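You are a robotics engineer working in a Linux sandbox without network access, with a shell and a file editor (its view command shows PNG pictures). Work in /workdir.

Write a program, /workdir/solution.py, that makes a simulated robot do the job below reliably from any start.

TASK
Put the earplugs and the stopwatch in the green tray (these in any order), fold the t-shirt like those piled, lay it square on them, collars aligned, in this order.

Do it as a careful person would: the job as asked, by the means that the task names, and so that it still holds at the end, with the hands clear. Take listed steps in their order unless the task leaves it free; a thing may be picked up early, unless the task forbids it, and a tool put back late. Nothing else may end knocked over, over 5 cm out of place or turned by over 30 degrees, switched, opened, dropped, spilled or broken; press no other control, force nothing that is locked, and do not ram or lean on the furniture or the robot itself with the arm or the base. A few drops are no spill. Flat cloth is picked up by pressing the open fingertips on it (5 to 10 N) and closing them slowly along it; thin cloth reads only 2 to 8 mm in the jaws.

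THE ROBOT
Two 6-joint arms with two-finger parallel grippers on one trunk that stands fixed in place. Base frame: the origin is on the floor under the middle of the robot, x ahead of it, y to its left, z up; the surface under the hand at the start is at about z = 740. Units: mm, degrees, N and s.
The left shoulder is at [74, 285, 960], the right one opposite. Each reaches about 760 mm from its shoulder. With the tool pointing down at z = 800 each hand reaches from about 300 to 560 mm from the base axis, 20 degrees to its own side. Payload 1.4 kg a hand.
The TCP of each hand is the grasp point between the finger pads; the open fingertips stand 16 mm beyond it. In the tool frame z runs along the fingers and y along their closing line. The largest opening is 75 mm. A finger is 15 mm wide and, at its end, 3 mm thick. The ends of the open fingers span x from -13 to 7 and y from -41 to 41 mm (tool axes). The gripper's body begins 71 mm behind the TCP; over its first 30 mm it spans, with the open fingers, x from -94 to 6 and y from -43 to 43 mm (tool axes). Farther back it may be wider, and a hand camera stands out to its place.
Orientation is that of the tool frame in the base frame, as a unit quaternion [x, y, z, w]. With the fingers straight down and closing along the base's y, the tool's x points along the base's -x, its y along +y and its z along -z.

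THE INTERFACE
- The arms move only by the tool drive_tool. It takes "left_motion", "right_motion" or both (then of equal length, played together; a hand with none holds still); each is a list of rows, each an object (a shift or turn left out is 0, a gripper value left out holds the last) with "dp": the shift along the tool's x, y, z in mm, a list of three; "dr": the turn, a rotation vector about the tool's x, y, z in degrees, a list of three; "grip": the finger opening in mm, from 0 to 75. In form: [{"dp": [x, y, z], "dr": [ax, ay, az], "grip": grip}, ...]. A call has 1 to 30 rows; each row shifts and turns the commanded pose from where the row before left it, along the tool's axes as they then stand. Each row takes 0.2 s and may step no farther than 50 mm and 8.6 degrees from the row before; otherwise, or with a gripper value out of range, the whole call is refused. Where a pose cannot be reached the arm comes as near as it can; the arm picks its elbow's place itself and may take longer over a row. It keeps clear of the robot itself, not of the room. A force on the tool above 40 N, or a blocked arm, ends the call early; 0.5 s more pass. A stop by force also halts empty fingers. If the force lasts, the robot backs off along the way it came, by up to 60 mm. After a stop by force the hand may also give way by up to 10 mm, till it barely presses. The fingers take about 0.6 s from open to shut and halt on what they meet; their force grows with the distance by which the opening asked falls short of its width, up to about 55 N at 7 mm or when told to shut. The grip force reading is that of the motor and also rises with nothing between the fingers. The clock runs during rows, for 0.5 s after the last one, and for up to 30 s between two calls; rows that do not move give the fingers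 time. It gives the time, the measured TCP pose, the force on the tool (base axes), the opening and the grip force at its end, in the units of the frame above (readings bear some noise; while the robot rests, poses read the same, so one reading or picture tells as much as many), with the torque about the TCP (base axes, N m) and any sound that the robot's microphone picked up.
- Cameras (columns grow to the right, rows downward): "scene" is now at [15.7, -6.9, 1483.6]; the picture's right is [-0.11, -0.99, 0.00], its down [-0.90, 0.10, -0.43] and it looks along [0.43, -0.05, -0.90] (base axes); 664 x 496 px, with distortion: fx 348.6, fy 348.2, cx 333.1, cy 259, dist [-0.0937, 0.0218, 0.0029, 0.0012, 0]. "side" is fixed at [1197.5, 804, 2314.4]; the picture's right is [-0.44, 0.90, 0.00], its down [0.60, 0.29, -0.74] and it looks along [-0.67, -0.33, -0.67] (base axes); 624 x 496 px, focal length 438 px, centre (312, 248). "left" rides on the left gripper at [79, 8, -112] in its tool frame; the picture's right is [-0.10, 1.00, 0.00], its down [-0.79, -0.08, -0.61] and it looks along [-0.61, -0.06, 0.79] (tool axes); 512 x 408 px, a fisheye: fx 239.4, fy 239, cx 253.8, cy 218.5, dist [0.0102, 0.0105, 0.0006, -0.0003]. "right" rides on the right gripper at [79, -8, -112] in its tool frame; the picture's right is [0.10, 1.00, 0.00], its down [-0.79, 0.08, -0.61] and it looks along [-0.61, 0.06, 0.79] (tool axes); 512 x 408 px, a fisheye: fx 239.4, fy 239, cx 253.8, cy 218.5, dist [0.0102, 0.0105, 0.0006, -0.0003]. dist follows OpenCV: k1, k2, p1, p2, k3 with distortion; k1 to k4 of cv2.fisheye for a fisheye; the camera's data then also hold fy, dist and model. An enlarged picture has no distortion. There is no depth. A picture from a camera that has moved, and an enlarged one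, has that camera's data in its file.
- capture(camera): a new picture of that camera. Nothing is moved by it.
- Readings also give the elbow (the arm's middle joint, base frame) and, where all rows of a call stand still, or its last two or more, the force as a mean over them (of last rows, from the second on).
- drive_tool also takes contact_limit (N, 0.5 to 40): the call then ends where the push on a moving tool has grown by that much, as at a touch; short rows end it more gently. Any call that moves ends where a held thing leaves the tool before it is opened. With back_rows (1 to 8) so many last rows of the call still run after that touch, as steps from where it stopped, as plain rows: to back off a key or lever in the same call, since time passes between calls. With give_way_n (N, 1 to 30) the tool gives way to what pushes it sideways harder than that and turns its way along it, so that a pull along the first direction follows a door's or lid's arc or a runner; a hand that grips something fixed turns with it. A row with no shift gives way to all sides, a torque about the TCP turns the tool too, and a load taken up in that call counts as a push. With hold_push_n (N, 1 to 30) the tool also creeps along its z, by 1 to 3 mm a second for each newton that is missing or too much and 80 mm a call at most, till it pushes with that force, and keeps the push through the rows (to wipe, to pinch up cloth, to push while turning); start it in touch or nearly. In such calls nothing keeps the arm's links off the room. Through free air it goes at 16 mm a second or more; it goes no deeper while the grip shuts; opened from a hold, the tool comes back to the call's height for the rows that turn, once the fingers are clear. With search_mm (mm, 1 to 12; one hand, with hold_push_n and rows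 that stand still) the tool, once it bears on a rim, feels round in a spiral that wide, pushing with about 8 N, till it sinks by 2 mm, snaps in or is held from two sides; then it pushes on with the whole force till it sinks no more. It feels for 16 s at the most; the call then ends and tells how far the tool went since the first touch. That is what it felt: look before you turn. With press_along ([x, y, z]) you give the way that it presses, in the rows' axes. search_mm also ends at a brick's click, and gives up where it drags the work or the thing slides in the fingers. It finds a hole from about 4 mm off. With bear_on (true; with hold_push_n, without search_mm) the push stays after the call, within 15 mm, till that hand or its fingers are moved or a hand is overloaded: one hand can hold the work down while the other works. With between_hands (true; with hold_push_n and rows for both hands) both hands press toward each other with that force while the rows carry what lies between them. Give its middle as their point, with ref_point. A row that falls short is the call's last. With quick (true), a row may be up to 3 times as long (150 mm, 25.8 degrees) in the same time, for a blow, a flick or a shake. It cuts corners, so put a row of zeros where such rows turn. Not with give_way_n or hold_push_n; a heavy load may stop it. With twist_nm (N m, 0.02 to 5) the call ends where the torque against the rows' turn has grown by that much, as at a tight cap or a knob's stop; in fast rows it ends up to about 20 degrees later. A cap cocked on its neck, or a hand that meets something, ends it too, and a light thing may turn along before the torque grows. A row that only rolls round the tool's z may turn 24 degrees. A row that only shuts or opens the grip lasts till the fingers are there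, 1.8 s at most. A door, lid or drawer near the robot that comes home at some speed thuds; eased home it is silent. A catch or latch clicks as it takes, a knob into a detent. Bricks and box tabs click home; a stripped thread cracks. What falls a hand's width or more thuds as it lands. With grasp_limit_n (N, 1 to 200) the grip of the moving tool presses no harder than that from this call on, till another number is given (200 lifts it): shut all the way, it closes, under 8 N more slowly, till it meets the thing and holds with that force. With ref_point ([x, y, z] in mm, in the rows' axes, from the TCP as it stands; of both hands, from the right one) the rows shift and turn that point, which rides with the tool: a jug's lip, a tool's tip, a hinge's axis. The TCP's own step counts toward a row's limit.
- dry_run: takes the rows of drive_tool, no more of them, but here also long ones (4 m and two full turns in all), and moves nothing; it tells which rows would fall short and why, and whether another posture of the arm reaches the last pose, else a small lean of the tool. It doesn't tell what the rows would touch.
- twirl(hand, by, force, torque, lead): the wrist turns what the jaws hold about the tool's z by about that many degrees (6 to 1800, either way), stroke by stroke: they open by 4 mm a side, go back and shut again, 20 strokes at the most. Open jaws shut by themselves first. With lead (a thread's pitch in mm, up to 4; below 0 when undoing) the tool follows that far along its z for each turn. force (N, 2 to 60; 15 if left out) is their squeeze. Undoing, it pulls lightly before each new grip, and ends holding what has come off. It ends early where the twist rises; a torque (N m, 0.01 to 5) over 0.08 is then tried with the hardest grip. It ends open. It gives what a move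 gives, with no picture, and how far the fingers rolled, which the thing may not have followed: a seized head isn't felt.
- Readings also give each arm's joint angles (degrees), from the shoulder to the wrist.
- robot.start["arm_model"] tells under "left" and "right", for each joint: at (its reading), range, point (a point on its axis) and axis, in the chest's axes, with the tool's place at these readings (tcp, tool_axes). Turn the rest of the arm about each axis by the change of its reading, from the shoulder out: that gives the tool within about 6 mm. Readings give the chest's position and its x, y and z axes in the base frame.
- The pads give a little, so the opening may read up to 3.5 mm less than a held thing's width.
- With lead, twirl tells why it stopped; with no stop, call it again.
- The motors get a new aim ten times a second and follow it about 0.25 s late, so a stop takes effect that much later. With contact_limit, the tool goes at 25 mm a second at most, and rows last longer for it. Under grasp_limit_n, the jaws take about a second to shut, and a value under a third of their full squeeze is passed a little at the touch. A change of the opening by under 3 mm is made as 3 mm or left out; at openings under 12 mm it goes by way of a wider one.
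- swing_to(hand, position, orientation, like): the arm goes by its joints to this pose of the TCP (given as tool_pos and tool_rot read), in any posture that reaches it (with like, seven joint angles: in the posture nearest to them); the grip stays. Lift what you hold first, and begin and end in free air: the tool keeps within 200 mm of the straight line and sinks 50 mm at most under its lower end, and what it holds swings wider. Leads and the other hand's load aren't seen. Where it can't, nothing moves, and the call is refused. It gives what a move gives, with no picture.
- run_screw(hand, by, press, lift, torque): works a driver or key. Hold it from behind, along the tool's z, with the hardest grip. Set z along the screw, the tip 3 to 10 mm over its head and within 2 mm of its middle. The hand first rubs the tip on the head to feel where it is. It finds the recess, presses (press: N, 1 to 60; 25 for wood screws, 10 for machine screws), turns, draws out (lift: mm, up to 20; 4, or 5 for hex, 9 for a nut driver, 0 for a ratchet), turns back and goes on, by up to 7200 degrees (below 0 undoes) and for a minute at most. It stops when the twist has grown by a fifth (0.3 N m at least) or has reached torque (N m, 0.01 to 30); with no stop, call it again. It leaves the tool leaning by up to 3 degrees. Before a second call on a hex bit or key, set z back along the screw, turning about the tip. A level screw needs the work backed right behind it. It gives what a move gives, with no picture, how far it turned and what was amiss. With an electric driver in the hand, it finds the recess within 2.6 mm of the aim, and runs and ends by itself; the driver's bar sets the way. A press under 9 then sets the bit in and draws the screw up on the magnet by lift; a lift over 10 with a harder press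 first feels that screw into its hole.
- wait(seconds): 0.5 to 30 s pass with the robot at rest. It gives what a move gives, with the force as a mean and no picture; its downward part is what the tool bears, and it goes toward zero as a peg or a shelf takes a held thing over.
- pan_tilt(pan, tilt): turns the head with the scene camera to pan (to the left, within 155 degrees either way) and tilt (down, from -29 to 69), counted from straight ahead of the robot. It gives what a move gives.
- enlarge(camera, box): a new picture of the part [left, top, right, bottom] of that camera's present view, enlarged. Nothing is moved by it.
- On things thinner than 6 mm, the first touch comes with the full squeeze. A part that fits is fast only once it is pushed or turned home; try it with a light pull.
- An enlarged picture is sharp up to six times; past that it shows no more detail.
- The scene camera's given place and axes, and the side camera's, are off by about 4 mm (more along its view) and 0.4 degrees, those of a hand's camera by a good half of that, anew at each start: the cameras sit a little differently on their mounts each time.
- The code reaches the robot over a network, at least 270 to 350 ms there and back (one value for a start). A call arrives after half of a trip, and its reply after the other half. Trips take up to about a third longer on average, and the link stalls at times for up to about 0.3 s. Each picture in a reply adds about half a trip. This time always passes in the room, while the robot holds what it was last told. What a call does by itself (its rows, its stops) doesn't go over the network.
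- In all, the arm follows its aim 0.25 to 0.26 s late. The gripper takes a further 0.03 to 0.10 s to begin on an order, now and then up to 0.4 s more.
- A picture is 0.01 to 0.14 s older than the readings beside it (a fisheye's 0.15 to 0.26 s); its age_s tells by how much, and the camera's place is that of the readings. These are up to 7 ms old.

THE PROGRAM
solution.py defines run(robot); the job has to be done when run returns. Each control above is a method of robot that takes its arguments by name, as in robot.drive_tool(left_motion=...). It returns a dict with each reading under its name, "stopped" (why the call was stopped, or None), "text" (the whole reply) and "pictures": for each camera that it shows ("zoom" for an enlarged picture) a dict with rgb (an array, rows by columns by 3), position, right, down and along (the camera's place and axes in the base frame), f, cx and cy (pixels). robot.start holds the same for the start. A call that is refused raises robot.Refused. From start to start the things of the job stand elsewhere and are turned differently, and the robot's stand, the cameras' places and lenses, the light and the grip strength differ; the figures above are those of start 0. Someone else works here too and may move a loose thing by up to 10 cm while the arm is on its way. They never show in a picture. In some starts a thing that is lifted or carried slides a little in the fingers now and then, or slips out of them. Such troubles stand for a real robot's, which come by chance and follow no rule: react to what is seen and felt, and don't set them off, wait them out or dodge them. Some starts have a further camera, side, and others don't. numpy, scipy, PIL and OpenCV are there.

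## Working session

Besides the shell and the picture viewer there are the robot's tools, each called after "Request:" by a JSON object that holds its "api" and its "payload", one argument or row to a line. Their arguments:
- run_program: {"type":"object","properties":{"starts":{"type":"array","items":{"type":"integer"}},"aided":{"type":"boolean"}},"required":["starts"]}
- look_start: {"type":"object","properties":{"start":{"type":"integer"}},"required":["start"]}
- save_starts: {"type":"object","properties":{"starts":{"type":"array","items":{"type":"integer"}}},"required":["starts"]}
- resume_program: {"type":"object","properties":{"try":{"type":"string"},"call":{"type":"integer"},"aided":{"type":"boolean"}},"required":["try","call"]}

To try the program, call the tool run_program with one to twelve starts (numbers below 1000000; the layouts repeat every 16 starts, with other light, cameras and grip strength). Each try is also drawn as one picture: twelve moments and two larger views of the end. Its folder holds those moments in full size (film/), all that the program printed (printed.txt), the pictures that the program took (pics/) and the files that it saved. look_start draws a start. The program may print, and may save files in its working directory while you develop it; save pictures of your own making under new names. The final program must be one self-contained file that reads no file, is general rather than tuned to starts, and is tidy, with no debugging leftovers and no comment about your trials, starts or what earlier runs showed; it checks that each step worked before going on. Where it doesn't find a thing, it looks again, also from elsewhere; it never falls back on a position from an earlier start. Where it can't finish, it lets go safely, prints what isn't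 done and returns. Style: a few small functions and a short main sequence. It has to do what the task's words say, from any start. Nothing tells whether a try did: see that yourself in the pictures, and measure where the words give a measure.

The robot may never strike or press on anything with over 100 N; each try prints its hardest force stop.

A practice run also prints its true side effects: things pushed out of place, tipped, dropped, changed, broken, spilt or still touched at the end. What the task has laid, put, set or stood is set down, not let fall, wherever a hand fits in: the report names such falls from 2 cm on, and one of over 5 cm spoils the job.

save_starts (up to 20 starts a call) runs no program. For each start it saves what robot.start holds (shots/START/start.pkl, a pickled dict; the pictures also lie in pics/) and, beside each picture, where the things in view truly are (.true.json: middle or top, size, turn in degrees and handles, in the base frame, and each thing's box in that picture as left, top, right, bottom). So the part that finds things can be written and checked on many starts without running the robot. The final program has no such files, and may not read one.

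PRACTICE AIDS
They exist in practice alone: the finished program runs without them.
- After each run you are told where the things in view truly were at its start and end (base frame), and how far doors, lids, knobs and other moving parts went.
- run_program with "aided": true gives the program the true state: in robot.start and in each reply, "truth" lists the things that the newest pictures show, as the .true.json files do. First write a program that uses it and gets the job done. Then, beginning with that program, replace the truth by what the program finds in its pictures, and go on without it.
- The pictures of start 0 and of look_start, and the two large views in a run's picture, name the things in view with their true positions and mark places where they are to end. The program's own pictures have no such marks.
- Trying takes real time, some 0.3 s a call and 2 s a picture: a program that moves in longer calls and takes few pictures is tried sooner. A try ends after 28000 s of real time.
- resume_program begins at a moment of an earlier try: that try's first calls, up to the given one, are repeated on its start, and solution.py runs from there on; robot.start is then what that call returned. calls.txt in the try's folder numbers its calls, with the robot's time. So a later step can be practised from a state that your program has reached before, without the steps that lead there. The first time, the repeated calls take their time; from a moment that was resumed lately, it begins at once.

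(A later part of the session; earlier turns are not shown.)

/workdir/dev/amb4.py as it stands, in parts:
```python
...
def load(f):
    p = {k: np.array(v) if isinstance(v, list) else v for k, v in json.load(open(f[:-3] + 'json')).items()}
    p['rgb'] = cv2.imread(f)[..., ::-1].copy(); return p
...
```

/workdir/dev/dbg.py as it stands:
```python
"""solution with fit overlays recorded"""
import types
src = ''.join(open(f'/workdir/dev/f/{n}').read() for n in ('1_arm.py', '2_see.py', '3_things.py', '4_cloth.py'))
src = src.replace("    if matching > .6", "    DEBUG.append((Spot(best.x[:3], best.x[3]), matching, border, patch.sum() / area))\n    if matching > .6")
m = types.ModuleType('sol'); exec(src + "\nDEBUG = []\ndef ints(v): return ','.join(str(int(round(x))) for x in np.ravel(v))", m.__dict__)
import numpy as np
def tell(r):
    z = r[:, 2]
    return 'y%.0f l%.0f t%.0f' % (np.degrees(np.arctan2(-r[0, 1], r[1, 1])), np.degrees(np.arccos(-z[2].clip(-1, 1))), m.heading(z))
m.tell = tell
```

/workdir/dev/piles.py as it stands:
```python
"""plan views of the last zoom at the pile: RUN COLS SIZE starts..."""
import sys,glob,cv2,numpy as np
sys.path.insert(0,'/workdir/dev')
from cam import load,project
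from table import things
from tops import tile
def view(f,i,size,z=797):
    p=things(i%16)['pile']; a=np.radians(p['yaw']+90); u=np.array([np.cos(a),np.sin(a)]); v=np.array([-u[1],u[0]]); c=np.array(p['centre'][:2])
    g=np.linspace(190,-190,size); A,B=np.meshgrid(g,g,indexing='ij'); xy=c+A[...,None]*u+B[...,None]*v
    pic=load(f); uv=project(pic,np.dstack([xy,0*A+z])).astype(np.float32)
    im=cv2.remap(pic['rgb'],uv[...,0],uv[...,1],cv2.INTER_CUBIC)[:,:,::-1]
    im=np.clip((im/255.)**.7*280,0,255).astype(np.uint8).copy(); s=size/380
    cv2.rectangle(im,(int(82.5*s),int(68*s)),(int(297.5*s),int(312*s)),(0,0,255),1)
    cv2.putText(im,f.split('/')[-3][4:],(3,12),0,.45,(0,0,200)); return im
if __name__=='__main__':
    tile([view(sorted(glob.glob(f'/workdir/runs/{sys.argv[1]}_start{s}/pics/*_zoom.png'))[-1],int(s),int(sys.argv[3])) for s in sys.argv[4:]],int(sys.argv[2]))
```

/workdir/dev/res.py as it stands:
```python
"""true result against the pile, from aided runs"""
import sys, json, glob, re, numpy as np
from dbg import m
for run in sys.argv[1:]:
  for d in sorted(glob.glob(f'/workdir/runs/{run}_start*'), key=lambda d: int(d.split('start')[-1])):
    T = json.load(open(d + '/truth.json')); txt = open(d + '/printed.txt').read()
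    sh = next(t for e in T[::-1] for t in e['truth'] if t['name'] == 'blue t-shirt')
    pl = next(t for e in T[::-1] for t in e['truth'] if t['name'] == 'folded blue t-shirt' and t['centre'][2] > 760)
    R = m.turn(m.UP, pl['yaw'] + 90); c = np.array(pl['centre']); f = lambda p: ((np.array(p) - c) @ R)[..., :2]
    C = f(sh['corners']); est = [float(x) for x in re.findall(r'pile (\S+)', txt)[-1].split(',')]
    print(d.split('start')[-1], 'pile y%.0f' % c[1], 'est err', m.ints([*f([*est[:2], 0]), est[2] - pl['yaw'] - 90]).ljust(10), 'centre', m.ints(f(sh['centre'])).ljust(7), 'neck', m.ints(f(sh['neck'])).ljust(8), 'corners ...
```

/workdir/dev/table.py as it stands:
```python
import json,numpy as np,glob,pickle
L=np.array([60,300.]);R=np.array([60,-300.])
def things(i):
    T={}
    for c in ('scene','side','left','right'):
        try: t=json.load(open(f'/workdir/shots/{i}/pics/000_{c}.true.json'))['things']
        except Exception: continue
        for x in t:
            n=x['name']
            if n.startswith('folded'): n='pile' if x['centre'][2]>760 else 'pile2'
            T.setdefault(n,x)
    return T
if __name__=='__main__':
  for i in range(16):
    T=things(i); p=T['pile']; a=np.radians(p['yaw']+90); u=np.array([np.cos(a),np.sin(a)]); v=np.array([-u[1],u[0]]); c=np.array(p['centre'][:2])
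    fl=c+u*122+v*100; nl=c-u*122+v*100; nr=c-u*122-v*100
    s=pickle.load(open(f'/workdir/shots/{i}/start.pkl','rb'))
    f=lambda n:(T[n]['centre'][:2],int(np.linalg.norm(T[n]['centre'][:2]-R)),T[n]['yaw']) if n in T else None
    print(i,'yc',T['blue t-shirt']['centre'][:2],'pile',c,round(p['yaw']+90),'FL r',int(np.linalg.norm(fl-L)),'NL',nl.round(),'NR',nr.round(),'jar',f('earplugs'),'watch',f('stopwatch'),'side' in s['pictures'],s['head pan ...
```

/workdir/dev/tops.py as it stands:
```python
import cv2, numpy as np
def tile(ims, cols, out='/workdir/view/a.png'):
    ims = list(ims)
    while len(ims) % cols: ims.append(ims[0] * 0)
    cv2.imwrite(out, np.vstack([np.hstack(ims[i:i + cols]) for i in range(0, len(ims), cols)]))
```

Request:
{"api": "run_program", "payload": {
  "starts": [106,96,100,84,55,90,75,92,93,86,88,89],
  "aided": true
}}

```text
start 106: the program ran to its end; ended at 350 s after 167 calls; force stops 0; side effects: none; picture: runs/033_start106/film.png
truly, at the start (base frame, mm): earplugs middle [759.0, -222.0, 762.0], turned 80.0 degrees; odds tray top [505.0, 470.0, 744.0], turned 0.0 degrees; stopwatch middle [518.0, -434.0, 750.0], turned -42.0 degrees; blue t-shirt middle [444.0, 80.0, 742.0], its own corners (two of the hem, then the upper outer ends) [[191.0, -111.0, 742.0], [178.0, 253.0, 742.0], [561.0, 359.0, 743.0], [580.0, -190.0, 743.0]], the middle of its top edge [668.0, 88.0, 742.0], 100% lying open; folded blue t-shirt middle [302.0, -283.0, 771.0], turned -91.0 degrees; folded blue t-shirt middle [311.0, -292.0, 750.0], turned -93.0 degrees; green tray middle [505.0, 470.0, 757.0], turned 0.0 degrees; plug-on coil middle [162.0, -860.0, 753.0], turned -90.0 degrees
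truly, at the end (base frame, mm): earplugs middle [464.0, 476.0, 766.0], turned 136.0 degrees; odds tray top [505.0, 470.0, 744.0], turned 0.0 degrees; stopwatch middle [540.0, 472.0, 754.0], turned -91.0 degrees; blue t-shirt middle [302.0, -288.0, 794.0], its own corners (two of the hem, then the upper outer ends) [[399.0, -205.0, 788.0], [386.0, -368.0, 787.0], [344.0, -256.0, 795.0], [362.0, -285.0, 787.0]], the middle of its top edge [419.0, -275.0, 782.0], 28% lying open; plug-on coil middle [162.0, -860.0, 753.0], turned -90.0 degrees; green tray middle [505.0, 470.0, 757.0], turned 0.0 degrees; plug-on coil middle [162.0, -915.0, 753.0], turned -82.0 degrees; folded blue t-shirt middle [302.0, -282.0, 771.0], turned -90.0 degrees; folded blue t-shirt middle [311.0, -291.0, 750.0], turned -93.0 degrees; plug-on coil middle [162.0, -973.0, 753.0], turned -96.0 degrees
pile 301,-272,0,200 see 8,-7,1/47 see 1,-6,-1/46 | r stop 516,-420 64,48>0,48 gap 49.7 off -1,0,-2 put 274,321,740 off 1,2,1 F 5
see 10,-9,-1/70 see -3,0,-1/71 | l stop 268,331 64,14>-20,14 gap 49.7 off -5,0,0 put 544,476,747 off 0,0,-2 F 4
see 12,-15,-3 see -1,-4,1 | r earp 757,-207 0,58>0,58 gap 48.8 off -2,0,-2 put 274,321,740 off -2,5,3 F 6
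see 6,-12,2 see 0,-1,-3 | l earp 269,333 4,-2>-24,-2 gap 47.7 off -2,0,1 put 467,480,743 off 1,-1,0 F 8
sleeve 3.9 sleeve 3.1 strip 682,105,206 collar 3.2 4.1 
packet 398,107,177,245,234 _round 4.4 
packet 341,158,5,240,239 pile 301,-272,0,200  7.8 7.8 -3,12,3 2,9,-6 
packet 303,-282,2,229,215

start 96: the program ran to its end; ended at 345 s after 165 calls; force stops 0; side effects: none; picture: runs/033_start96/film.png
truly, at the start (base frame, mm): earplugs middle [576.0, -532.0, 762.0], turned -110.0 degrees; odds tray top [505.0, 320.0, 744.0], turned 0.0 degrees; stopwatch middle [500.0, -392.0, 750.0], turned 13.0 degrees; blue t-shirt middle [444.0, -70.0, 742.0], its own corners (two of the hem, then the upper outer ends) [[191.0, -261.0, 742.0], [178.0, 103.0, 742.0], [561.0, 209.0, 743.0], [580.0, -340.0, 743.0]], the middle of its top edge [668.0, -62.0, 742.0], 100% lying open; folded blue t-shirt middle [303.0, -453.0, 771.0], turned -89.0 degrees; folded blue t-shirt middle [312.0, -460.0, 750.0], turned -91.0 degrees; green tray middle [505.0, 320.0, 757.0], turned 0.0 degrees
truly, at the end (base frame, mm): earplugs middle [459.0, 324.0, 766.0], turned 16.0 degrees; odds tray top [505.0, 320.0, 744.0], turned 0.0 degrees; stopwatch middle [536.0, 324.0, 754.0], turned -91.0 degrees; blue t-shirt middle [313.0, -446.0, 796.0], its own corners (two of the hem, then the upper outer ends) [[411.0, -355.0, 782.0], [414.0, -534.0, 789.0], [346.0, -427.0, 795.0], [351.0, -450.0, 786.0]], the middle of its top edge [429.0, -443.0, 783.0], 27% lying open; folded blue t-shirt middle [303.0, -451.0, 771.0], turned -88.0 degrees; folded blue t-shirt middle [313.0, -457.0, 750.0], turned -90.0 degrees; green tray middle [505.0, 320.0, 757.0], turned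 0.0 degrees; plug-on coil middle [162.0, -1010.0, 753.0], turned -90.0 degrees
pile 309,-454,2,208 see 2,-8,0/-76 see -2,-1,-1/-77 | r stop 505,-391 -64,14>0,14 gap 49.6 off 0,2,-2 put 272,162,740 off 0,-2,4 F 10
see 3,-18,1/65 see -2,0,-1/63 | l stop 273,145 -76,6>-4,6 gap 50.0 off -2,0,0 put 539,324,744 off -2,0,-3 F 5
see 0,-7,1 see -2,0,0 | r earp 584,-532 0,30>0,30 gap 47.4 off 0,2,1 put 271,162,740 off 2,2,4 F 8
see 4,-14,-2 see -4,1,0 | l earp 274,148 0,2>-4,2 gap 47.6 off -2,-1,-1 put 462,324,743 off -2,-1,-4 F 7
sleeve 3.2 sleeve 4.0 strip 685,-59,207 collar 3.6 3.6 
packet 441,-79,-179,237,230 _round 4.2 
packet 352,-34,-15,230,226 pile 309,-454,2,208  8.8 8.4 -4,7,2 0,-1,-5 
packet 315,-461,2,241,210

start 100: the program ran to its end; ended at 381 s after 185 calls; force stops 0; side effects: none; picture: runs/033_start100/film.png
truly, at the start (base frame, mm): earplugs middle [573.0, -492.0, 762.0], turned 88.0 degrees; odds tray top [505.0, 370.0, 744.0], turned 0.0 degrees; stopwatch middle [549.0, -407.0, 750.0], turned 6.0 degrees; blue t-shirt middle [444.0, -20.0, 742.0], its own corners (two of the hem, then the upper outer ends) [[191.0, -211.0, 742.0], [178.0, 153.0, 742.0], [561.0, 259.0, 743.0], [580.0, -290.0, 743.0]], the middle of its top edge [668.0, -12.0, 742.0], 100% lying open; folded blue t-shirt middle [306.0, -377.0, 771.0], turned -85.0 degrees; folded blue t-shirt middle [320.0, -381.0, 750.0], turned -87.0 degrees; green tray middle [505.0, 370.0, 757.0], turned 0.0 degrees
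truly, at the end (base frame, mm): earplugs middle [461.0, 370.0, 766.0], turned -170.0 degrees; odds tray top [505.0, 370.0, 744.0], turned 0.0 degrees; stopwatch middle [540.0, 368.0, 754.0], turned 91.0 degrees; blue t-shirt middle [298.0, -377.0, 795.0], its own corners (two of the hem, then the upper outer ends) [[402.0, -298.0, 788.0], [382.0, -437.0, 794.0], [308.0, -346.0, 795.0], [300.0, -386.0, 786.0]], the middle of its top edge [420.0, -387.0, 785.0], 26% lying open; folded blue t-shirt middle [306.0, -377.0, 771.0], turned -85.0 degrees; folded blue t-shirt middle [320.0, -380.0, 750.0], turned -87.0 degrees; green tray middle [505.0, 370.0, 757.0], turned 0.0 degrees; plug-on coil middle [162.0, -960.0, 753.0], turned -90.0 degrees; plug-on coil middle [162.0, -1015.0, 753.0], turned -82.0 degrees
pile 303,-369,5,203 see 2,-5,-3 see 2,-2,-1 | r earp 568,-484 0,26>0,26 gap 48.4 off 2,0,2 put 275,215,740 off 3,0,1 F 7
see -2,-11,0 see 0,1,0 | l earp 267,234 4,-2>-12,-2 gap 48.4 off -2,0,1 put 464,372,743 off -3,-1,0 F 7
see -1,-13,-9/-84 see 4,-1,2/-84 | r stop 543,-399 -72,24>0,24 gap 50.2 off 4,1,2 put 275,215,740 off -1,-2,-3 F 5
see 3,-9,-2/67 see -1,2,0/67 | l stop 261,223 88,8>-8,8 gap 49.5 off -1,1,0 put 541,371,744 off 0,-2,-1 F 6
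sleeve 3.1 [l0.0] [l0.0] corner 3.1 sleeve 3.7 strip 675,-3,195 collar 4.2 3.5 
packet 419,-28,180,243,207 _round 6.6 
packet 325,-23,-34,231,207 pile 303,-369,5,203  9.5 8.8 3,4,2 1,7,-4 
packet 305,-374,2,229,207

start 84: the program ran to its end; ended at 371 s after 172 calls; force stops 0; side effects: none; picture: runs/033_start84/film.png
truly, at the start (base frame, mm): earplugs middle [573.0, -492.0, 762.0], turned 88.0 degrees; odds tray top [505.0, 370.0, 744.0], turned 0.0 degrees; stopwatch middle [549.0, -407.0, 750.0], turned 6.0 degrees; blue t-shirt middle [444.0, -20.0, 742.0], its own corners (two of the hem, then the upper outer ends) [[191.0, -211.0, 742.0], [178.0, 153.0, 742.0], [561.0, 259.0, 743.0], [580.0, -290.0, 743.0]], the middle of its top edge [668.0, -12.0, 742.0], 100% lying open; folded blue t-shirt middle [306.0, -377.0, 771.0], turned -85.0 degrees; folded blue t-shirt middle [320.0, -381.0, 750.0], turned -87.0 degrees; plug-on coil middle [162.0, -960.0, 753.0], turned -90.0 degrees; green tray middle [505.0, 370.0, 757.0], turned 0.0 degrees
truly, at the end (base frame, mm): earplugs middle [462.0, 371.0, 766.0], turned -164.0 degrees; odds tray top [505.0, 370.0, 744.0], turned 0.0 degrees; stopwatch middle [536.0, 372.0, 754.0], turned 91.0 degrees; blue t-shirt middle [308.0, -383.0, 794.0], its own corners (two of the hem, then the upper outer ends) [[412.0, -307.0, 787.0], [409.0, -462.0, 788.0], [347.0, -350.0, 801.0], [338.0, -367.0, 795.0]], the middle of its top edge [424.0, -376.0, 786.0], 27% lying open; folded blue t-shirt middle [306.0, -377.0, 771.0], turned -85.0 degrees; folded blue t-shirt middle [320.0, -380.0, 750.0], turned -87.0 degrees; green tray middle [505.0, 370.0, 757.0], turned 0.0 degrees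; plug-on coil middle [162.0, -960.0, 753.0], turned -90.0 degrees; plug-on coil middle [162.0, -1015.0, 753.0], turned -82.0 degrees
pile 305,-372,5,203 see -6,1,-2 see 62,8,-4 see 0,2,2 see 1,-1,-1 | r earp 572,-488 0,34>0,34 gap 48.6 off 2,-2,2 put 274,212,740 off 2,4,0 F 5
see -1,-7,-1 see -1,1,0 | l earp 269,235 0,-2>-8,-2 gap 48.1 off -3,0,-1 put 464,373,741 off -1,-1,1 F 8
see -3,-4,-7/-85 see 3,-2,0/-85 | r stop 547,-402 -72,24>0,24 gap 50.0 off 0,1,1 put 274,212,740 off -1,1,-1 F 7
see 1,-4,-3/66 see 0,2,-1/67 | l stop 263,224 88,8>-8,8 gap 49.5 off 8,0,3 put 542,374,742 off -3,2,-1 F 9
sleeve 4.1 sleeve 4.1 strip 682,-11,203 collar 3.7 3.6 
packet 443,-26,-179,239,221 _round 4.2 
packet 337,1,-9,228,219 pile 305,-372,5,203  8.7 9.0 -3,0,3 6,6,-6 
packet 309,-385,5,231,216

start 55: the program ran to its end; ended at 349 s after 165 calls; force stops 0; side effects: none; picture: runs/033_start55/film.png
truly, at the start (base frame, mm): earplugs middle [561.0, -399.0, 762.0], turned 136.0 degrees; odds tray top [505.0, 370.0, 744.0], turned 0.0 degrees; stopwatch middle [697.0, -322.0, 750.0], turned 90.0 degrees; blue t-shirt middle [444.0, -20.0, 742.0], its own corners (two of the hem, then the upper outer ends) [[191.0, -211.0, 742.0], [178.0, 153.0, 742.0], [561.0, 259.0, 743.0], [580.0, -290.0, 743.0]], the middle of its top edge [668.0, -12.0, 742.0], 100% lying open; folded blue t-shirt middle [303.0, -379.0, 771.0], turned -80.0 degrees; folded blue t-shirt middle [316.0, -377.0, 750.0], turned -82.0 degrees; green tray middle [505.0, 370.0, 757.0], turned 0.0 degrees
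truly, at the end (base frame, mm): earplugs middle [462.0, 370.0, 766.0], turned -117.0 degrees; odds tray top [505.0, 370.0, 744.0], turned 0.0 degrees; stopwatch middle [536.0, 375.0, 754.0], turned -90.0 degrees; blue t-shirt middle [296.0, -368.0, 796.0], its own corners (two of the hem, then the upper outer ends) [[384.0, -283.0, 788.0], [410.0, -441.0, 788.0], [320.0, -337.0, 802.0], [329.0, -375.0, 786.0]], the middle of its top edge [413.0, -346.0, 789.0], 27% lying open; folded blue t-shirt middle [303.0, -378.0, 771.0], turned -80.0 degrees; folded blue t-shirt middle [316.0, -377.0, 750.0], turned -82.0 degrees; green tray middle [505.0, 370.0, 757.0], turned 0.0 degrees; plug-on coil middle [162.0, -960.0, 753.0], turned -90.0 degrees
pile 298,-380,10,204 see 16,0,0 see -3,-2,0 | r earp 556,-401 0,24>0,24 gap 48.0 off 0,1,2 put 275,206,740 off -2,-6,0 F 10
see 1,3,0 see 0,2,0 | l earp 282,178 0,6>-12,6 gap 48.0 off -3,-1,1 put 463,372,742 off -2,1,0 F 9
see 13,3,7/0 see -1,-2,-2/0 | r stop 691,-324 4,46>0,46 gap 49.6 off 1,0,4 put 275,207,740 off 3,6,7 F 8
see -1,1,-2/66 see 1,-1,0/67 | l stop 289,192 -88,8>-8,8 gap 49.3 off -1,0,0 put 540,375,744 off -1,1,-1 F 5
sleeve 3.8 sleeve 2.9 strip 678,-7,190 collar 3.8 3.8 
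packet 405,-35,-179,233,215 _round 5.1 
packet 330,-26,-21,230,216 pile 298,-380,10,204  8.0 8.6 -1,-5,0 -5,-6,0 
packet 300,-380,9,232,189

start 90: the program ran to its end; ended at 350 s after 167 calls; force stops 0; side effects: none; picture: runs/033_start90/film.png
truly, at the start (base frame, mm): earplugs middle [759.0, -222.0, 762.0], turned 80.0 degrees; odds tray top [505.0, 470.0, 744.0], turned 0.0 degrees; stopwatch middle [518.0, -434.0, 750.0], turned -42.0 degrees; blue t-shirt middle [444.0, 80.0, 742.0], its own corners (two of the hem, then the upper outer ends) [[191.0, -111.0, 742.0], [178.0, 253.0, 742.0], [561.0, 359.0, 743.0], [580.0, -190.0, 743.0]], the middle of its top edge [668.0, 88.0, 742.0], 100% lying open; folded blue t-shirt middle [302.0, -283.0, 771.0], turned -91.0 degrees; folded blue t-shirt middle [311.0, -292.0, 750.0], turned -93.0 degrees; plug-on coil middle [162.0, -860.0, 753.0], turned -90.0 degrees
truly, at the end (base frame, mm): earplugs middle [460.0, 467.0, 766.0], turned 145.0 degrees; odds tray top [505.0, 470.0, 744.0], turned 0.0 degrees; stopwatch middle [539.0, 472.0, 754.0], turned -92.0 degrees; blue t-shirt middle [301.0, -282.0, 795.0], its own corners (two of the hem, then the upper outer ends) [[410.0, -208.0, 786.0], [390.0, -369.0, 789.0], [347.0, -256.0, 799.0], [319.0, -274.0, 786.0]], the middle of its top edge [418.0, -281.0, 785.0], 28% lying open; plug-on coil middle [162.0, -860.0, 753.0], turned -90.0 degrees; green tray middle [505.0, 470.0, 757.0], turned 0.0 degrees; plug-on coil middle [162.0, -915.0, 753.0], turned -82.0 degrees; folded blue t-shirt middle [302.0, -282.0, 771.0], turned -90.0 degrees; folded blue t-shirt middle [311.0, -291.0, 750.0], turned -93.0 degrees; plug-on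 coil middle [162.0, -973.0, 753.0], turned -96.0 degrees
pile 302,-283,0,199 see 4,5,1/47 see 3,-2,-1/47 | r stop 516,-433 64,46>0,46 gap 49.9 off 3,-2,0 put 274,302,740 off 0,2,1 F 7
see 0,10,-2/71 see -2,3,1/72 | l stop 273,289 72,12>-20,12 gap 49.4 off -4,0,1 put 541,478,748 off 3,1,-3 F 5
see 12,2,-3 see -2,-3,0 | r earp 755,-223 0,58>0,58 gap 48.8 off 1,0,4 put 274,302,740 off 0,5,2 F 6
see 0,10,0 see -1,2,0 | l earp 276,296 0,0>-20,0 gap 48.2 off -2,1,1 put 461,473,741 off 0,0,2 F 9
sleeve 3.8 sleeve 3.7 strip 676,91,202 collar 3.8 3.8 
packet 402,95,-178,236,226 _round 4.5 
packet 345,117,-4,229,229 pile 302,-283,0,199  8.3 8.3 0,-3,-2 2,-2,-5 
packet 304,-290,-2,225,211

start 75: the program ran to its end; ended at 391 s after 189 calls; force stops 0; side effects: none; picture: runs/033_start75/film.png
truly, at the start (base frame, mm): earplugs middle [555.0, -331.0, 762.0], turned -1.0 degrees; odds tray top [555.0, 470.0, 744.0], turned 0.0 degrees; stopwatch middle [561.0, -462.0, 750.0], turned 17.0 degrees; blue t-shirt middle [494.0, 80.0, 742.0], its own corners (two of the hem, then the upper outer ends) [[241.0, -111.0, 742.0], [228.0, 253.0, 742.0], [611.0, 359.0, 743.0], [630.0, -190.0, 743.0]], the middle of its top edge [718.0, 88.0, 742.0], 100% lying open; folded blue t-shirt middle [347.0, -315.0, 771.0], turned -96.0 degrees; folded blue t-shirt middle [356.0, -328.0, 750.0], turned -98.0 degrees
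truly, at the end (base frame, mm): earplugs middle [517.0, 471.0, 766.0], turned 2.0 degrees; odds tray top [555.0, 470.0, 744.0], turned 0.0 degrees; stopwatch middle [591.0, 473.0, 754.0], turned 87.0 degrees; blue t-shirt middle [349.0, -327.0, 795.0], its own corners (two of the hem, then the upper outer ends) [[460.0, -249.0, 788.0], [426.0, -423.0, 788.0], [396.0, -289.0, 801.0], [369.0, -322.0, 791.0]], the middle of its top edge [460.0, -339.0, 790.0], 27% lying open; plug-on coil middle [212.0, -860.0, 753.0], turned -90.0 degrees; plug-on coil middle [212.0, -915.0, 753.0], turned -82.0 degrees; green tray middle [555.0, 470.0, 757.0], turned 0.0 degrees; folded blue t-shirt middle [347.0, -314.0, 771.0], turned -96.0 degrees; folded blue t-shirt middle [356.0, -328.0, 750.0], turned -98.0 degrees; plug-on coil middle [212.0, -973.0, 753.0], turned -96.0 degrees; plug-on coil middle [212.0, -1028.0, 753.0], turned -86.0 degrees
pile 348,-310,-5,201 see 2,3,-5 see 2,-5,2 | r earp 555,-327 64,50>0,50 gap 48.4 off -2,1,-1 put 300,312,740 off 0,-1,-3 F 5
see -2,-5,2 see -1,0,1 | l earp 287,318 -4,6>-20,8 gap 48.4 off -5,0,0 put 515,471,746 off -1,0,2 F 6
see -1,-13,-10/-74 see 3,-3,2/-74 | r stop 560,-456 -56,48>0,48 gap 49.1 off 0,1,1 put 299,312,740 off 2,2,1 F 6
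see 1,-6,-1/67 see 1,1,0/67 | l stop 289,321 64,26>-20,26 gap 49.5 off -2,-1,0 put 589,472,745 off 1,-1,2 F 8
near 2.7 2.3 sleeve 3.9 sleeve 3.1 near 4.3 4.3 strip 668,97,200 collar 4.3 3.5 
packet 374,64,-176,238,215 _round 6.2 
packet 330,112,1,231,216 pile 348,-310,-5,201  8.6 9.0 1,4,2 -4,11,-2 
packet 348,-322,-5,230,215

start 92: the program ran to its end; ended at 368 s after 174 calls; force stops 0; side effects: none; picture: runs/033_start92/film.png
truly, at the start (base frame, mm): earplugs middle [708.0, -354.0, 762.0], turned -62.0 degrees; odds tray top [505.0, 370.0, 744.0], turned 0.0 degrees; stopwatch middle [534.0, -364.0, 750.0], turned -90.0 degrees; blue t-shirt middle [444.0, -20.0, 742.0], its own corners (two of the hem, then the upper outer ends) [[191.0, -211.0, 742.0], [178.0, 153.0, 742.0], [561.0, 259.0, 743.0], [580.0, -290.0, 743.0]], the middle of its top edge [668.0, -12.0, 742.0], 100% lying open; folded blue t-shirt middle [297.0, -413.0, 771.0], turned -94.0 degrees; folded blue t-shirt middle [306.0, -425.0, 750.0], turned -96.0 degrees
truly, at the end (base frame, mm): earplugs middle [457.0, 375.0, 766.0], turned 28.0 degrees; odds tray top [505.0, 370.0, 744.0], turned 0.0 degrees; stopwatch middle [537.0, 371.0, 754.0], turned -91.0 degrees; blue t-shirt middle [295.0, -410.0, 796.0], its own corners (two of the hem, then the upper outer ends) [[398.0, -328.0, 792.0], [385.0, -507.0, 790.0], [339.0, -391.0, 787.0], [254.0, -337.0, 800.0]], the middle of its top edge [417.0, -418.0, 781.0], 27% lying open; folded blue t-shirt middle [298.0, -411.0, 771.0], turned -92.0 degrees; folded blue t-shirt middle [307.0, -422.0, 750.0], turned -95.0 degrees; green tray middle [505.0, 370.0, 757.0], turned 0.0 degrees; plug-on coil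 middle [162.0, -960.0, 753.0], turned -90.0 degrees
pile 290,-407,-3,204 see 17,-9,-1/-1 see -34,-72,-1/8 see 2,1,2/9 see -2,-1,-1/9 | r stop 526,-356 28,26>0,26 gap 49.4 off 1,0,2 put 274,218,740 off 1,4,6 F 8
see 15,-9,-4/69 see -2,1,-1/69 | l stop 270,216 92,6>-8,6 gap 49.6 off -2,0,2 put 544,373,741 off -1,-1,-2 F 9
see 16,-11,1 see 0,-1,0 | r earp 700,-346 0,50>0,50 gap 48.1 off -1,0,-2 put 274,218,740 off 5,8,7 F 7
see 11,-17,-1 see 0,-1,-1 | l earp 271,219 4,0>-12,0 gap 48.1 off -5,0,0 put 466,376,742 off -3,-1,-2 F 8
sleeve 2.9 sleeve 4.0 strip 682,3,201 collar 2.9 4.4 
packet 400,-19,-176,244,227 _round 7.2 
packet 334,14,-16,231,225 pile 290,-407,-3,204  8.6 9.1 -8,7,5 -5,3,-3 
packet 293,-416,-2,225,210

start 93: the program ran to its end; ended at 361 s after 165 calls; force stops 0; side effects: none; picture: runs/033_start93/film.png
truly, at the start (base frame, mm): earplugs middle [772.0, -371.0, 762.0], turned 26.0 degrees; odds tray top [505.0, 320.0, 744.0], turned 0.0 degrees; stopwatch middle [550.0, -468.0, 750.0], turned -4.0 degrees; blue t-shirt middle [444.0, -70.0, 742.0], its own corners (two of the hem, then the upper outer ends) [[191.0, -261.0, 742.0], [178.0, 103.0, 742.0], [561.0, 209.0, 743.0], [580.0, -340.0, 743.0]], the middle of its top edge [668.0, -62.0, 742.0], 100% lying open; folded blue t-shirt middle [327.0, -453.0, 771.0], turned -91.0 degrees; folded blue t-shirt middle [336.0, -462.0, 750.0], turned -94.0 degrees; green tray middle [505.0, 320.0, 757.0], turned 0.0 degrees
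truly, at the end (base frame, mm): earplugs middle [464.0, 322.0, 766.0], turned 129.0 degrees; odds tray top [505.0, 320.0, 744.0], turned 0.0 degrees; stopwatch middle [537.0, 324.0, 754.0], turned -90.0 degrees; blue t-shirt middle [322.0, -440.0, 796.0], its own corners (two of the hem, then the upper outer ends) [[426.0, -356.0, 788.0], [419.0, -529.0, 787.0], [350.0, -416.0, 800.0], [336.0, -433.0, 786.0]], the middle of its top edge [437.0, -454.0, 790.0], 27% lying open; folded blue t-shirt middle [328.0, -450.0, 771.0], turned -90.0 degrees; folded blue t-shirt middle [337.0, -458.0, 750.0], turned -93.0 degrees; green tray middle [505.0, 320.0, 757.0], turned 0.0 degrees; plug-on coil middle [162.0, -1010.0, 753.0], turned -90.0 degrees
pile 330,-449,-2,204 see -4,-8,-3/87 see 1,3,0/88 | r stop 551,-465 -72,30>0,30 gap 49.6 off -1,-2,0 put 276,161,740 off -1,-3,0 F 8
see -3,-3,-2/61 see -1,-1,0/62 | l stop 276,156 -84,8>-4,8 gap 49.3 off -3,-1,1 put 538,325,743 off -4,0,-3 F 6
see 2,-3,-2 see -2,-1,0 | r earp 774,-370 0,58>0,58 gap 48.7 off -1,1,0 put 275,161,740 off 3,3,1 F 5
see -7,1,0 see -1,0,0 | l earp 280,165 0,2>-4,2 gap 47.9 off -4,0,1 put 462,324,742 off -3,-2,-1 F 9
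sleeve 2.5 sleeve 2.2 strip 680,-56,199 collar 2.2 3.4 
packet 433,-97,178,236,218 _round 4.2 
packet 335,-76,-30,226,217 pile 330,-449,-2,203  8.7 8.1 3,-1,-4 7,2,0 
packet 332,-450,-5,223,208

start 86: the program ran to its end; ended at 365 s after 166 calls; force stops 0; side effects: none; picture: runs/033_start86/film.png
truly, at the start (base frame, mm): earplugs middle [702.0, -249.0, 762.0], turned -159.0 degrees; odds tray top [505.0, 470.0, 744.0], turned 0.0 degrees; stopwatch middle [543.0, -313.0, 750.0], turned -127.0 degrees; blue t-shirt middle [444.0, 80.0, 742.0], its own corners (two of the hem, then the upper outer ends) [[191.0, -111.0, 742.0], [178.0, 253.0, 742.0], [561.0, 359.0, 743.0], [580.0, -190.0, 743.0]], the middle of its top edge [668.0, 88.0, 742.0], 100% lying open; folded blue t-shirt middle [312.0, -266.0, 771.0], turned -88.0 degrees; folded blue t-shirt middle [322.0, -273.0, 750.0], turned -90.0 degrees
truly, at the end (base frame, mm): earplugs middle [462.0, 472.0, 766.0], turned -96.0 degrees; odds tray top [505.0, 470.0, 744.0], turned 0.0 degrees; stopwatch middle [536.0, 472.0, 754.0], turned -93.0 degrees; blue t-shirt middle [310.0, -271.0, 795.0], its own corners (two of the hem, then the upper outer ends) [[415.0, -199.0, 787.0], [395.0, -355.0, 787.0], [353.0, -238.0, 796.0], [354.0, -284.0, 786.0]], the middle of its top edge [428.0, -254.0, 785.0], 27% lying open; plug-on coil middle [162.0, -860.0, 753.0], turned -90.0 degrees; green tray middle [505.0, 470.0, 757.0], turned 0.0 degrees; plug-on coil middle [162.0, -915.0, 753.0], turned -82.0 degrees; plug-on coil middle [162.0, -973.0, 753.0], turned -96.0 degrees; folded blue t-shirt middle [312.0, -266.0, 771.0], turned -88.0 degrees; folded blue t-shirt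 middle [322.0, -272.0, 750.0], turned -90.0 degrees
pile 315,-262,3,200 see -1,-10,-7/-35 see 4,1,0/-35 | r stop 543,-306 -32,32>0,40 gap 49.8 off 0,0,1 put 273,309,740 off 3,3,3 F 5
see 2,1,-5/68 see 0,2,0/69 | l stop 269,310 64,14>-20,14 gap 49.5 off -5,0,-1 put 541,472,741 off -2,-1,3 F 9
see 2,-10,-4 see 1,0,0 | r earp 702,-243 0,48>0,48 gap 48.6 off 0,1,2 put 273,310,740 off 2,3,0 F 4
see -3,0,0 see 0,0,0 | l earp 268,316 0,-2>-24,-2 gap 47.7 off -4,1,-1 put 464,473,742 off -4,0,1 F 12
sleeve 3.0 sleeve 2.4 strip 681,103,196 collar 3.6 4.2 
packet 388,95,177,244,220 _round 4.5 
packet 342,136,-1,234,221 pile 315,-262,3,200  9.0 8.7 -1,4,0 2,4,-3 
packet 318,-269,3,231,207

start 88: the program ran to its end; ended at 377 s after 178 calls; force stops 0; side effects: none; picture: runs/033_start88/film.png
truly, at the start (base frame, mm): earplugs middle [699.0, -217.0, 762.0], turned 91.0 degrees; odds tray top [505.0, 470.0, 744.0], turned 0.0 degrees; stopwatch middle [505.0, -251.0, 750.0], turned -76.0 degrees; blue t-shirt middle [444.0, 80.0, 742.0], its own corners (two of the hem, then the upper outer ends) [[191.0, -111.0, 742.0], [178.0, 253.0, 742.0], [561.0, 359.0, 743.0], [580.0, -190.0, 743.0]], the middle of its top edge [668.0, 88.0, 742.0], 100% lying open; folded blue t-shirt middle [291.0, -253.0, 771.0], turned -85.0 degrees; folded blue t-shirt middle [305.0, -256.0, 750.0], turned -87.0 degrees; plug-on coil middle [162.0, -860.0, 753.0], turned -90.0 degrees
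truly, at the end (base frame, mm): earplugs middle [466.0, 472.0, 766.0], turned 157.0 degrees; odds tray top [505.0, 470.0, 744.0], turned 0.0 degrees; stopwatch middle [538.0, 468.0, 754.0], turned -92.0 degrees; blue t-shirt middle [285.0, -259.0, 796.0], its own corners (two of the hem, then the upper outer ends) [[394.0, -194.0, 785.0], [403.0, -324.0, 787.0], [303.0, -213.0, 805.0], [283.0, -244.0, 792.0]], the middle of its top edge [397.0, -245.0, 789.0], 25% lying open; plug-on coil middle [162.0, -860.0, 753.0], turned -90.0 degrees; green tray middle [505.0, 470.0, 757.0], turned 0.0 degrees; plug-on coil middle [162.0, -915.0, 753.0], turned -82.0 degrees; folded blue t-shirt middle [291.0, -252.0, 771.0], turned -84.0 degrees; folded blue t-shirt middle [305.0, -255.0, 750.0], turned -87.0 degrees; plug-on coil middle [162.0, -973.0, 753.0], turned -96.0 degrees
pile 302,-255,6,202 see -8,9,2/11 see -4,-2,0/9 | r stop 516,-254 4,32>0,40 gap 49.9 off -2,2,2 put 273,306,740 off 2,5,9 F 6
see -8,7,-2/76 see 1,1,0/76 | l stop 294,295 76,16>-20,16 gap 49.7 off 0,0,1 put 542,471,741 off 0,0,0 F 7
see -7,9,3 see -2,2,1 | r earp 712,-220 0,48>0,48 gap 49.0 off -1,-1,-1 put 273,305,740 off 2,4,6 F 7
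see -12,2,1 see 0,0,1 | l earp 294,293 0,4>-20,4 gap 48.1 off -2,0,0 put 466,470,742 off -4,1,2 F 11
sleeve 3.9 sleeve 3.9 near 3.5 2.3 strip 668,108,198 collar 2.3 2.5 
packet 404,66,-173,236,213 _round 3.5 
packet 333,76,-12,226,212 pile 302,-255,6,202  6.7 7.6 5,-1,0 3,-4,-2 
packet 304,-264,8,224,207

start 89: the program ran to its end; ended at 356 s after 168 calls; force stops 0; side effects: none; picture: runs/033_start89/film.png
truly, at the start (base frame, mm): earplugs middle [708.0, -242.0, 762.0], turned -101.0 degrees; odds tray top [505.0, 470.0, 744.0], turned 0.0 degrees; stopwatch middle [533.0, -452.0, 750.0], turned 119.0 degrees; blue t-shirt middle [444.0, 80.0, 742.0], its own corners (two of the hem, then the upper outer ends) [[191.0, -111.0, 742.0], [178.0, 253.0, 742.0], [561.0, 359.0, 743.0], [580.0, -190.0, 743.0]], the middle of its top edge [668.0, 88.0, 742.0], 100% lying open; folded blue t-shirt middle [307.0, -261.0, 771.0], turned -84.0 degrees; folded blue t-shirt middle [321.0, -264.0, 750.0], turned -87.0 degrees; plug-on coil middle [162.0, -860.0, 753.0], turned -90.0 degrees
truly, at the end (base frame, mm): earplugs middle [471.0, 473.0, 766.0], turned -47.0 degrees; odds tray top [505.0, 470.0, 744.0], turned 0.0 degrees; stopwatch middle [535.0, 469.0, 754.0], turned 90.0 degrees; blue t-shirt middle [288.0, -255.0, 797.0], its own corners (two of the hem, then the upper outer ends) [[368.0, -167.0, 789.0], [395.0, -292.0, 788.0], [316.0, -211.0, 799.0], [307.0, -226.0, 792.0]], the middle of its top edge [399.0, -239.0, 787.0], 25% lying open; plug-on coil middle [162.0, -860.0, 753.0], turned -90.0 degrees; green tray middle [505.0, 470.0, 757.0], turned 0.0 degrees; plug-on coil middle [162.0, -915.0, 753.0], turned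 -82.0 degrees; folded blue t-shirt middle [307.0, -261.0, 771.0], turned -84.0 degrees; folded blue t-shirt middle [321.0, -264.0, 750.0], turned -87.0 degrees; plug-on coil middle [162.0, -973.0, 753.0], turned -96.0 degrees
pile 309,-255,6,201 see 3,-13,6/28 see -1,-1,-1/27 | r stop 534,-445 44,48>0,48 gap 49.5 off -1,-2,1 put 274,314,740 off 3,10,13 F 7
see -14,-13,-6/74 see 6,6,-2/73 | l stop 290,312 72,14>-20,14 gap 50.2 off -7,0,-1 put 539,465,739 off -3,-1,0 F 6
see 10,-4,5 see -4,-1,1 | r earp 709,-236 0,50>0,50 gap 48.2 off -2,2,0 put 274,314,740 off -1,7,7 F 7
see -16,-12,1 see 4,3,0 | l earp 288,303 0,0>-24,0 gap 48.2 off -5,-1,-1 put 465,465,742 off -1,-2,3 F 11
sleeve 4.0 sleeve 2.9 strip 687,95,185 collar 4.0 3.3 
packet 418,117,-173,232,213 _round 6.4 
packet 335,137,1,234,213 pile 309,-255,6,201  7.7 6.8 5,0,-2 2,-3,-8 
packet 301,-253,9,228,199
```

```bash
cd /workdir/dev; python res.py 033; python piles.py 033 4 380 106 96 100 84 55 90 75 92 93 86 88 89
```

```text
55 pile y-378 est err -5,-1,0    centre -5,11   neck 114,12   corners 97,119    -100,115  -115,-86  98,-92    hem 96,79 94,-81 top 44.0
75 pile y-314 est err 1,4,1      centre 3,-13   neck 115,-13  corners -103,83   -105,-119 110,-110  103,97    hem 106,76 90,-100 top 41.0
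84 pile y-377 est err -1,5,0     centre 1,-6    neck 118,-9   corners 110,101   -104,101  -108,-111 105,-111  hem 112,60 95,-94 top 40.0
86 pile y-266 est err 3,4,1      centre -2,-5   neck 116,8    corners 98,108    -110,92   -110,-111 112,-101  hem 105,63 80,-92 top 44.0
88 pile y-252 est err 11,-4,0    centre -7,-6   neck 106,-4   corners 82,105    -107,88   -102,-116 104,-101  hem 108,47 104,-83 top 48.0
89 pile y-261 est err 3,6,0      centre -18,8   neck 94,12    corners 77,114    -124,89   -119,-101 104,-74   hem 70,87 84,-40 top 48.0
90 pile y-282 est err 0,-1,0     centre -1,0    neck 116,1    corners 102,108   -101,106  -111,-106 101,-110  hem 108,74 88,-87 top 45.0
92 pile y-411 est err -8,4,-1    centre -3,1    neck 119,-3   corners -106,95   -106,-104 104,-109  97,110    hem 97,86 90,-93 top 48.0
93 pile y-450 est err 2,1,-2     centre -6,10   neck 109,-4   corners -96,123   -120,-87  84,-111   106,111   hem 98,94 91,-79 top 41.0
96 pile y-451 est err 6,-3,0     centre 10,5    neck 126,4    corners 110,115   -85,109   -95,-102  105,-106  hem 111,92 108,-87 top 46.0
100 pile y-377 est err -2,8,0     centre -8,1    neck 113,-20  corners 107,93    -97,110   -124,-92  93,-108   hem 103,70 70,-66 top 35.0
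106 pile y-282 est err -1,10,0    centre 0,-6    neck 117,7    corners 98,119    -107,90   -111,-122 119,-95   hem 97,77 84,-86 top 46.0
```

View /workdir/view/a.png

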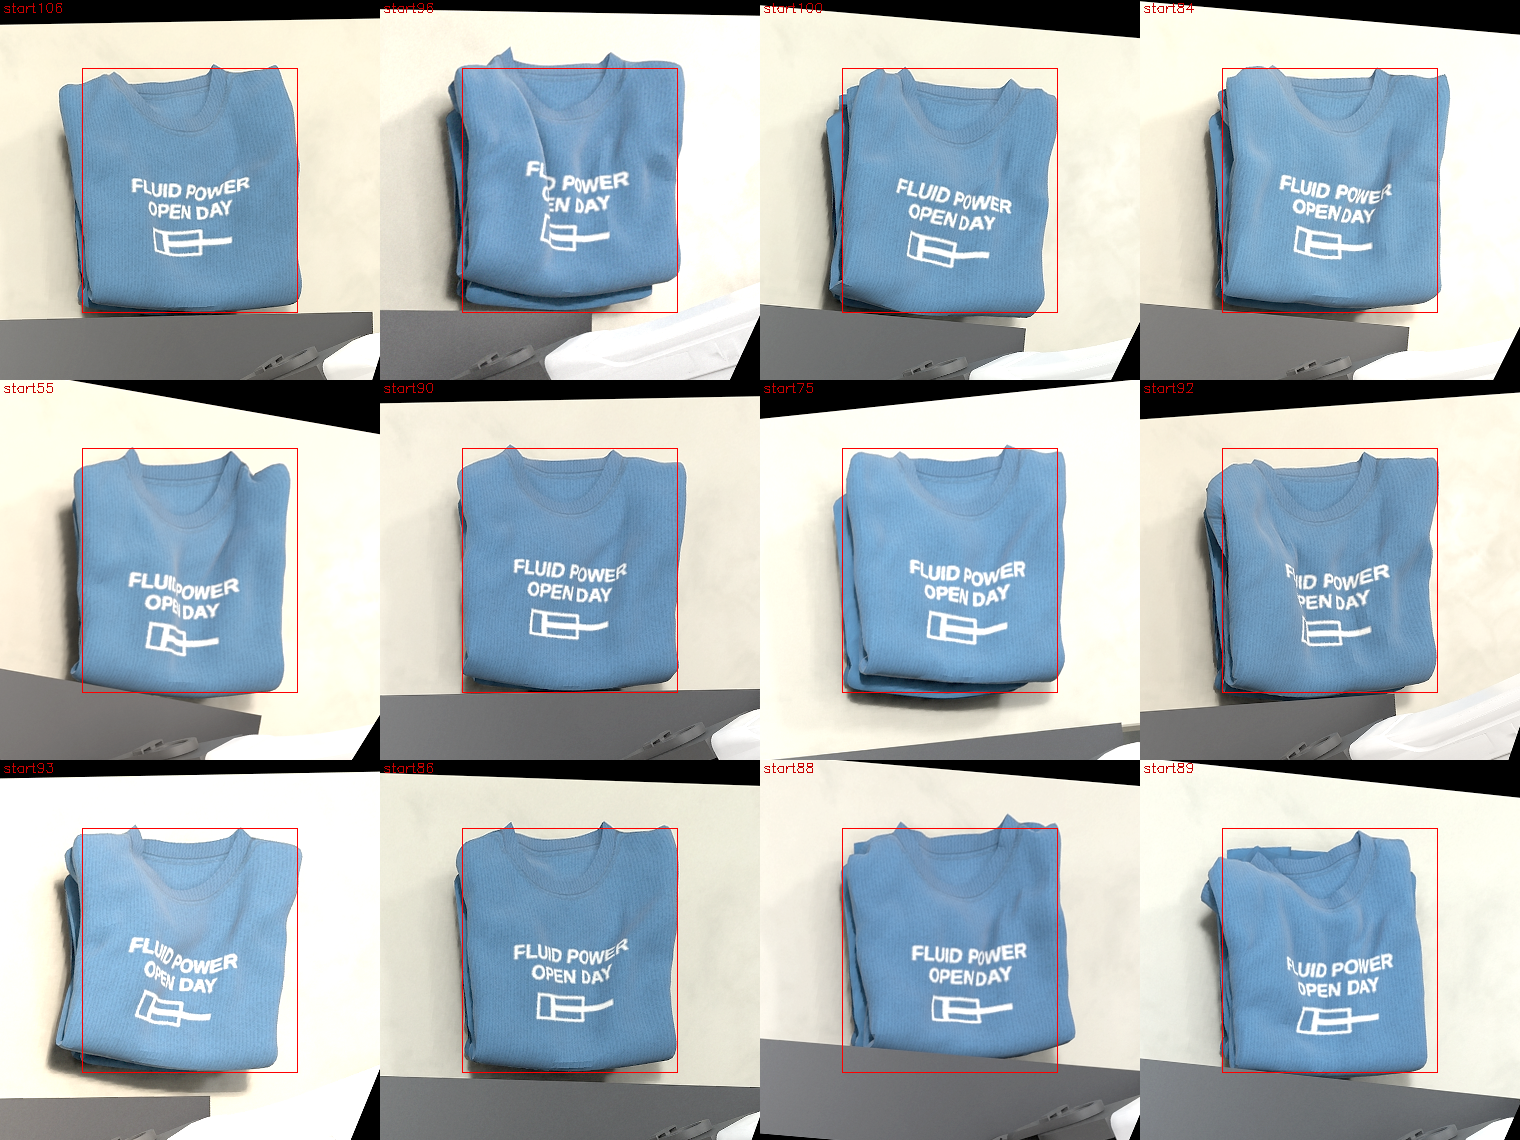

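```bash
cd /workdir/dev; python - <<'E'
import json
T=json.load(open('/workdir/runs/033_start89/truth.json'))
for t in T[-1]['truth']:
    if 'shirt' in t['name']: print(json.dumps(t)[:1200]); print()
E
python res.py 031 032 | cut -c1-150
```

```text
{"name": "blue t-shirt", "centre": [288.0, -255.0, 797.0], "corners": [[372.0, -140.0, 823.0], [174.0, -185.0, 800.0], [199.0, -374.0, 788.0], [418.0, -324.0, 806.0]], "top_z": 829.0, "own_corners": [[368.0, -167.0, 789.0], [395.0, -292.0, 788.0], [316.0, -211.0, 799.0], [307.0, -226.0, 792.0]], "lies_open": 0.25, "neck": [399.0, -239.0, 787.0]}

{"name": "folded blue t-shirt", "centre": [307.0, -261.0, 771.0], "size": [215.0, 244.0, 21.0], "yaw": -84.0, "tilt": 0, "foot_top_z": [761.0, 781.0]}

{"name": "folded blue t-shirt", "centre": [321.0, -264.0, 750.0], "size": [215.0, 244.0, 21.0], "yaw": -87.0, "tilt": 0, "foot_top_z": [738.0, 762.0]}

75 pile y-314 est err 1,4,0      centre 3,-14   neck 119,-17  corners -96,82    -101,-119 115,-112  99,104    hem 101,69 94,-97 top 42.0
78 pile y-391 est err -2,-1,1    centre 4,7     neck 125,-7   corners 112,122   -103,113  -94,-110  109,-109  hem 97,112 109,-62 top 43.0
80 pile y-447 est err 1,-5,-4    centre 2,-6    neck 117,-15  corners 98,113    -110,80   -90,-120  97,-113   hem 96,81 97,-70 top 44.0
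81 pile y-302 est err 5,-3,-1    centre 2,-10   neck 113,-8   corners -100,88   -112,-114 102,-115  113,93    hem 113,77 97,-90 top 40.0
82 pile y-425 est err -2,-12,0   centre -11,1   neck 111,-11  corners -105,101  -117,-102 95,-107   98,102    hem 91,73 79,-40 top 42.0
84 pile y-377 est err 0,5,-1     centre -4,-11  neck 114,-15  corners 104,100   -105,92   -114,-111 98,-121   hem 102,72 81,-98 top 43.0
85 pile y-377 est err 0,-5,0     centre 0,2     neck 125,-1   corners -113,105  -107,-106 123,-99   106,110   hem 91,85 79,-93 top 42.0
87 pile y-379 est err 6,2,1      centre 0,8     neck 117,7    corners 102,111   -102,106  -104,-95  111,-87   hem 107,77 103,-73 top 46.0
89 pile y-261 est err 3,6,0      centre -12,4   neck 106,-1   corners 83,112    -114,95   -117,-99  96,-90    hem 106,47 95,-66 top 44.0
90 pile y-282 est err 0,-1,0     centre -4,-1   neck 115,16   corners 102,105   -111,94   -111,-107 113,-89   hem 90,75 83,-86 top 42.0
92 pile y-411 est err -8,4,0     centre -3,2    neck 117,-3   corners -104,107  -112,-103 103,-96   104,116   hem 101,78 87,-93 top 43.0
93 pile y-449 est err 2,0,-1     centre -2,-3   neck 110,4    corners 103,110   -110,93   -99,-115  95,-113   hem 103,86 98,-91 top 40.0
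80 pile y-447 est err -1,-5,-5   centre 0,1     neck 118,-22  corners 104,112   -99,106   -107,-101 93,-113   hem 96,92 95,-76 top 43.0
91 pile y-314 est err 10,1,1     centre -3,-8   neck 106,4    corners 96,108    -114,84   -99,-118  113,-110  hem 90,92 105,-98 top 43.0
94 pile y-391 est err -4,-1,0    centre 0,10    neck 116,2    corners 102,121   -97,118   -101,-103 99,-101   hem 107,94 93,-75 top 47.0
95 pile y-284 est err -5,-7,0    centre -4,-2   neck 114,-17  corners -105,104  -119,-109 110,-103  95,114    hem 93,82 88,-87 top 42.0
96 pile y-447 est err 5,-8,-4    centre 13,0    neck 130,-8   corners 116,106   -88,103   -90,-105  108,-102  hem 118,82 101,-90 top 50.0
97 pile y-302 est err 6,8,0      centre -3,-2   neck 108,11   corners -110,102  -111,-112 103,-105  91,114    hem 113,53 101,-72 top 41.0
98 pile y-425 est err -5,-4,0    centre -7,4    neck 116,-5   corners -111,108  -112,-103 107,-100  92,126    hem 79,84 85,-87 top 41.0
99 pile y-246 est err 7,-6,1     centre 3,-13   neck 116,-8   corners 105,97    -102,83   -101,-119 111,-115  hem 115,57 96,-85 top 40.0
100 pile y-377 est err -2,8,-1    centre -3,-11  neck 118,-20  corners 110,96    -106,90   -118,-109 104,-119  hem 91,82 85,-97 top 38.0
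106 pile y-282 est err -1,10,0    centre -2,-5   neck 118,24   corners 95,112    -108,99   -113,-115 107,-89   hem 102,67 83,-92 top 45.0
108 pile y-411 est err 1,-2,-1    centre -2,-6   neck 115,-6   corners 96,103    -102,91   -111,-108 104,-110  hem 105,64 76,-87 top 43.0
109 pile y-450 est err 6,11,-1    centre -2,10   neck 116,7    corners -103,118  -111,-94  97,-102   110,105   hem 102,83 85,-82 top 42.0
```

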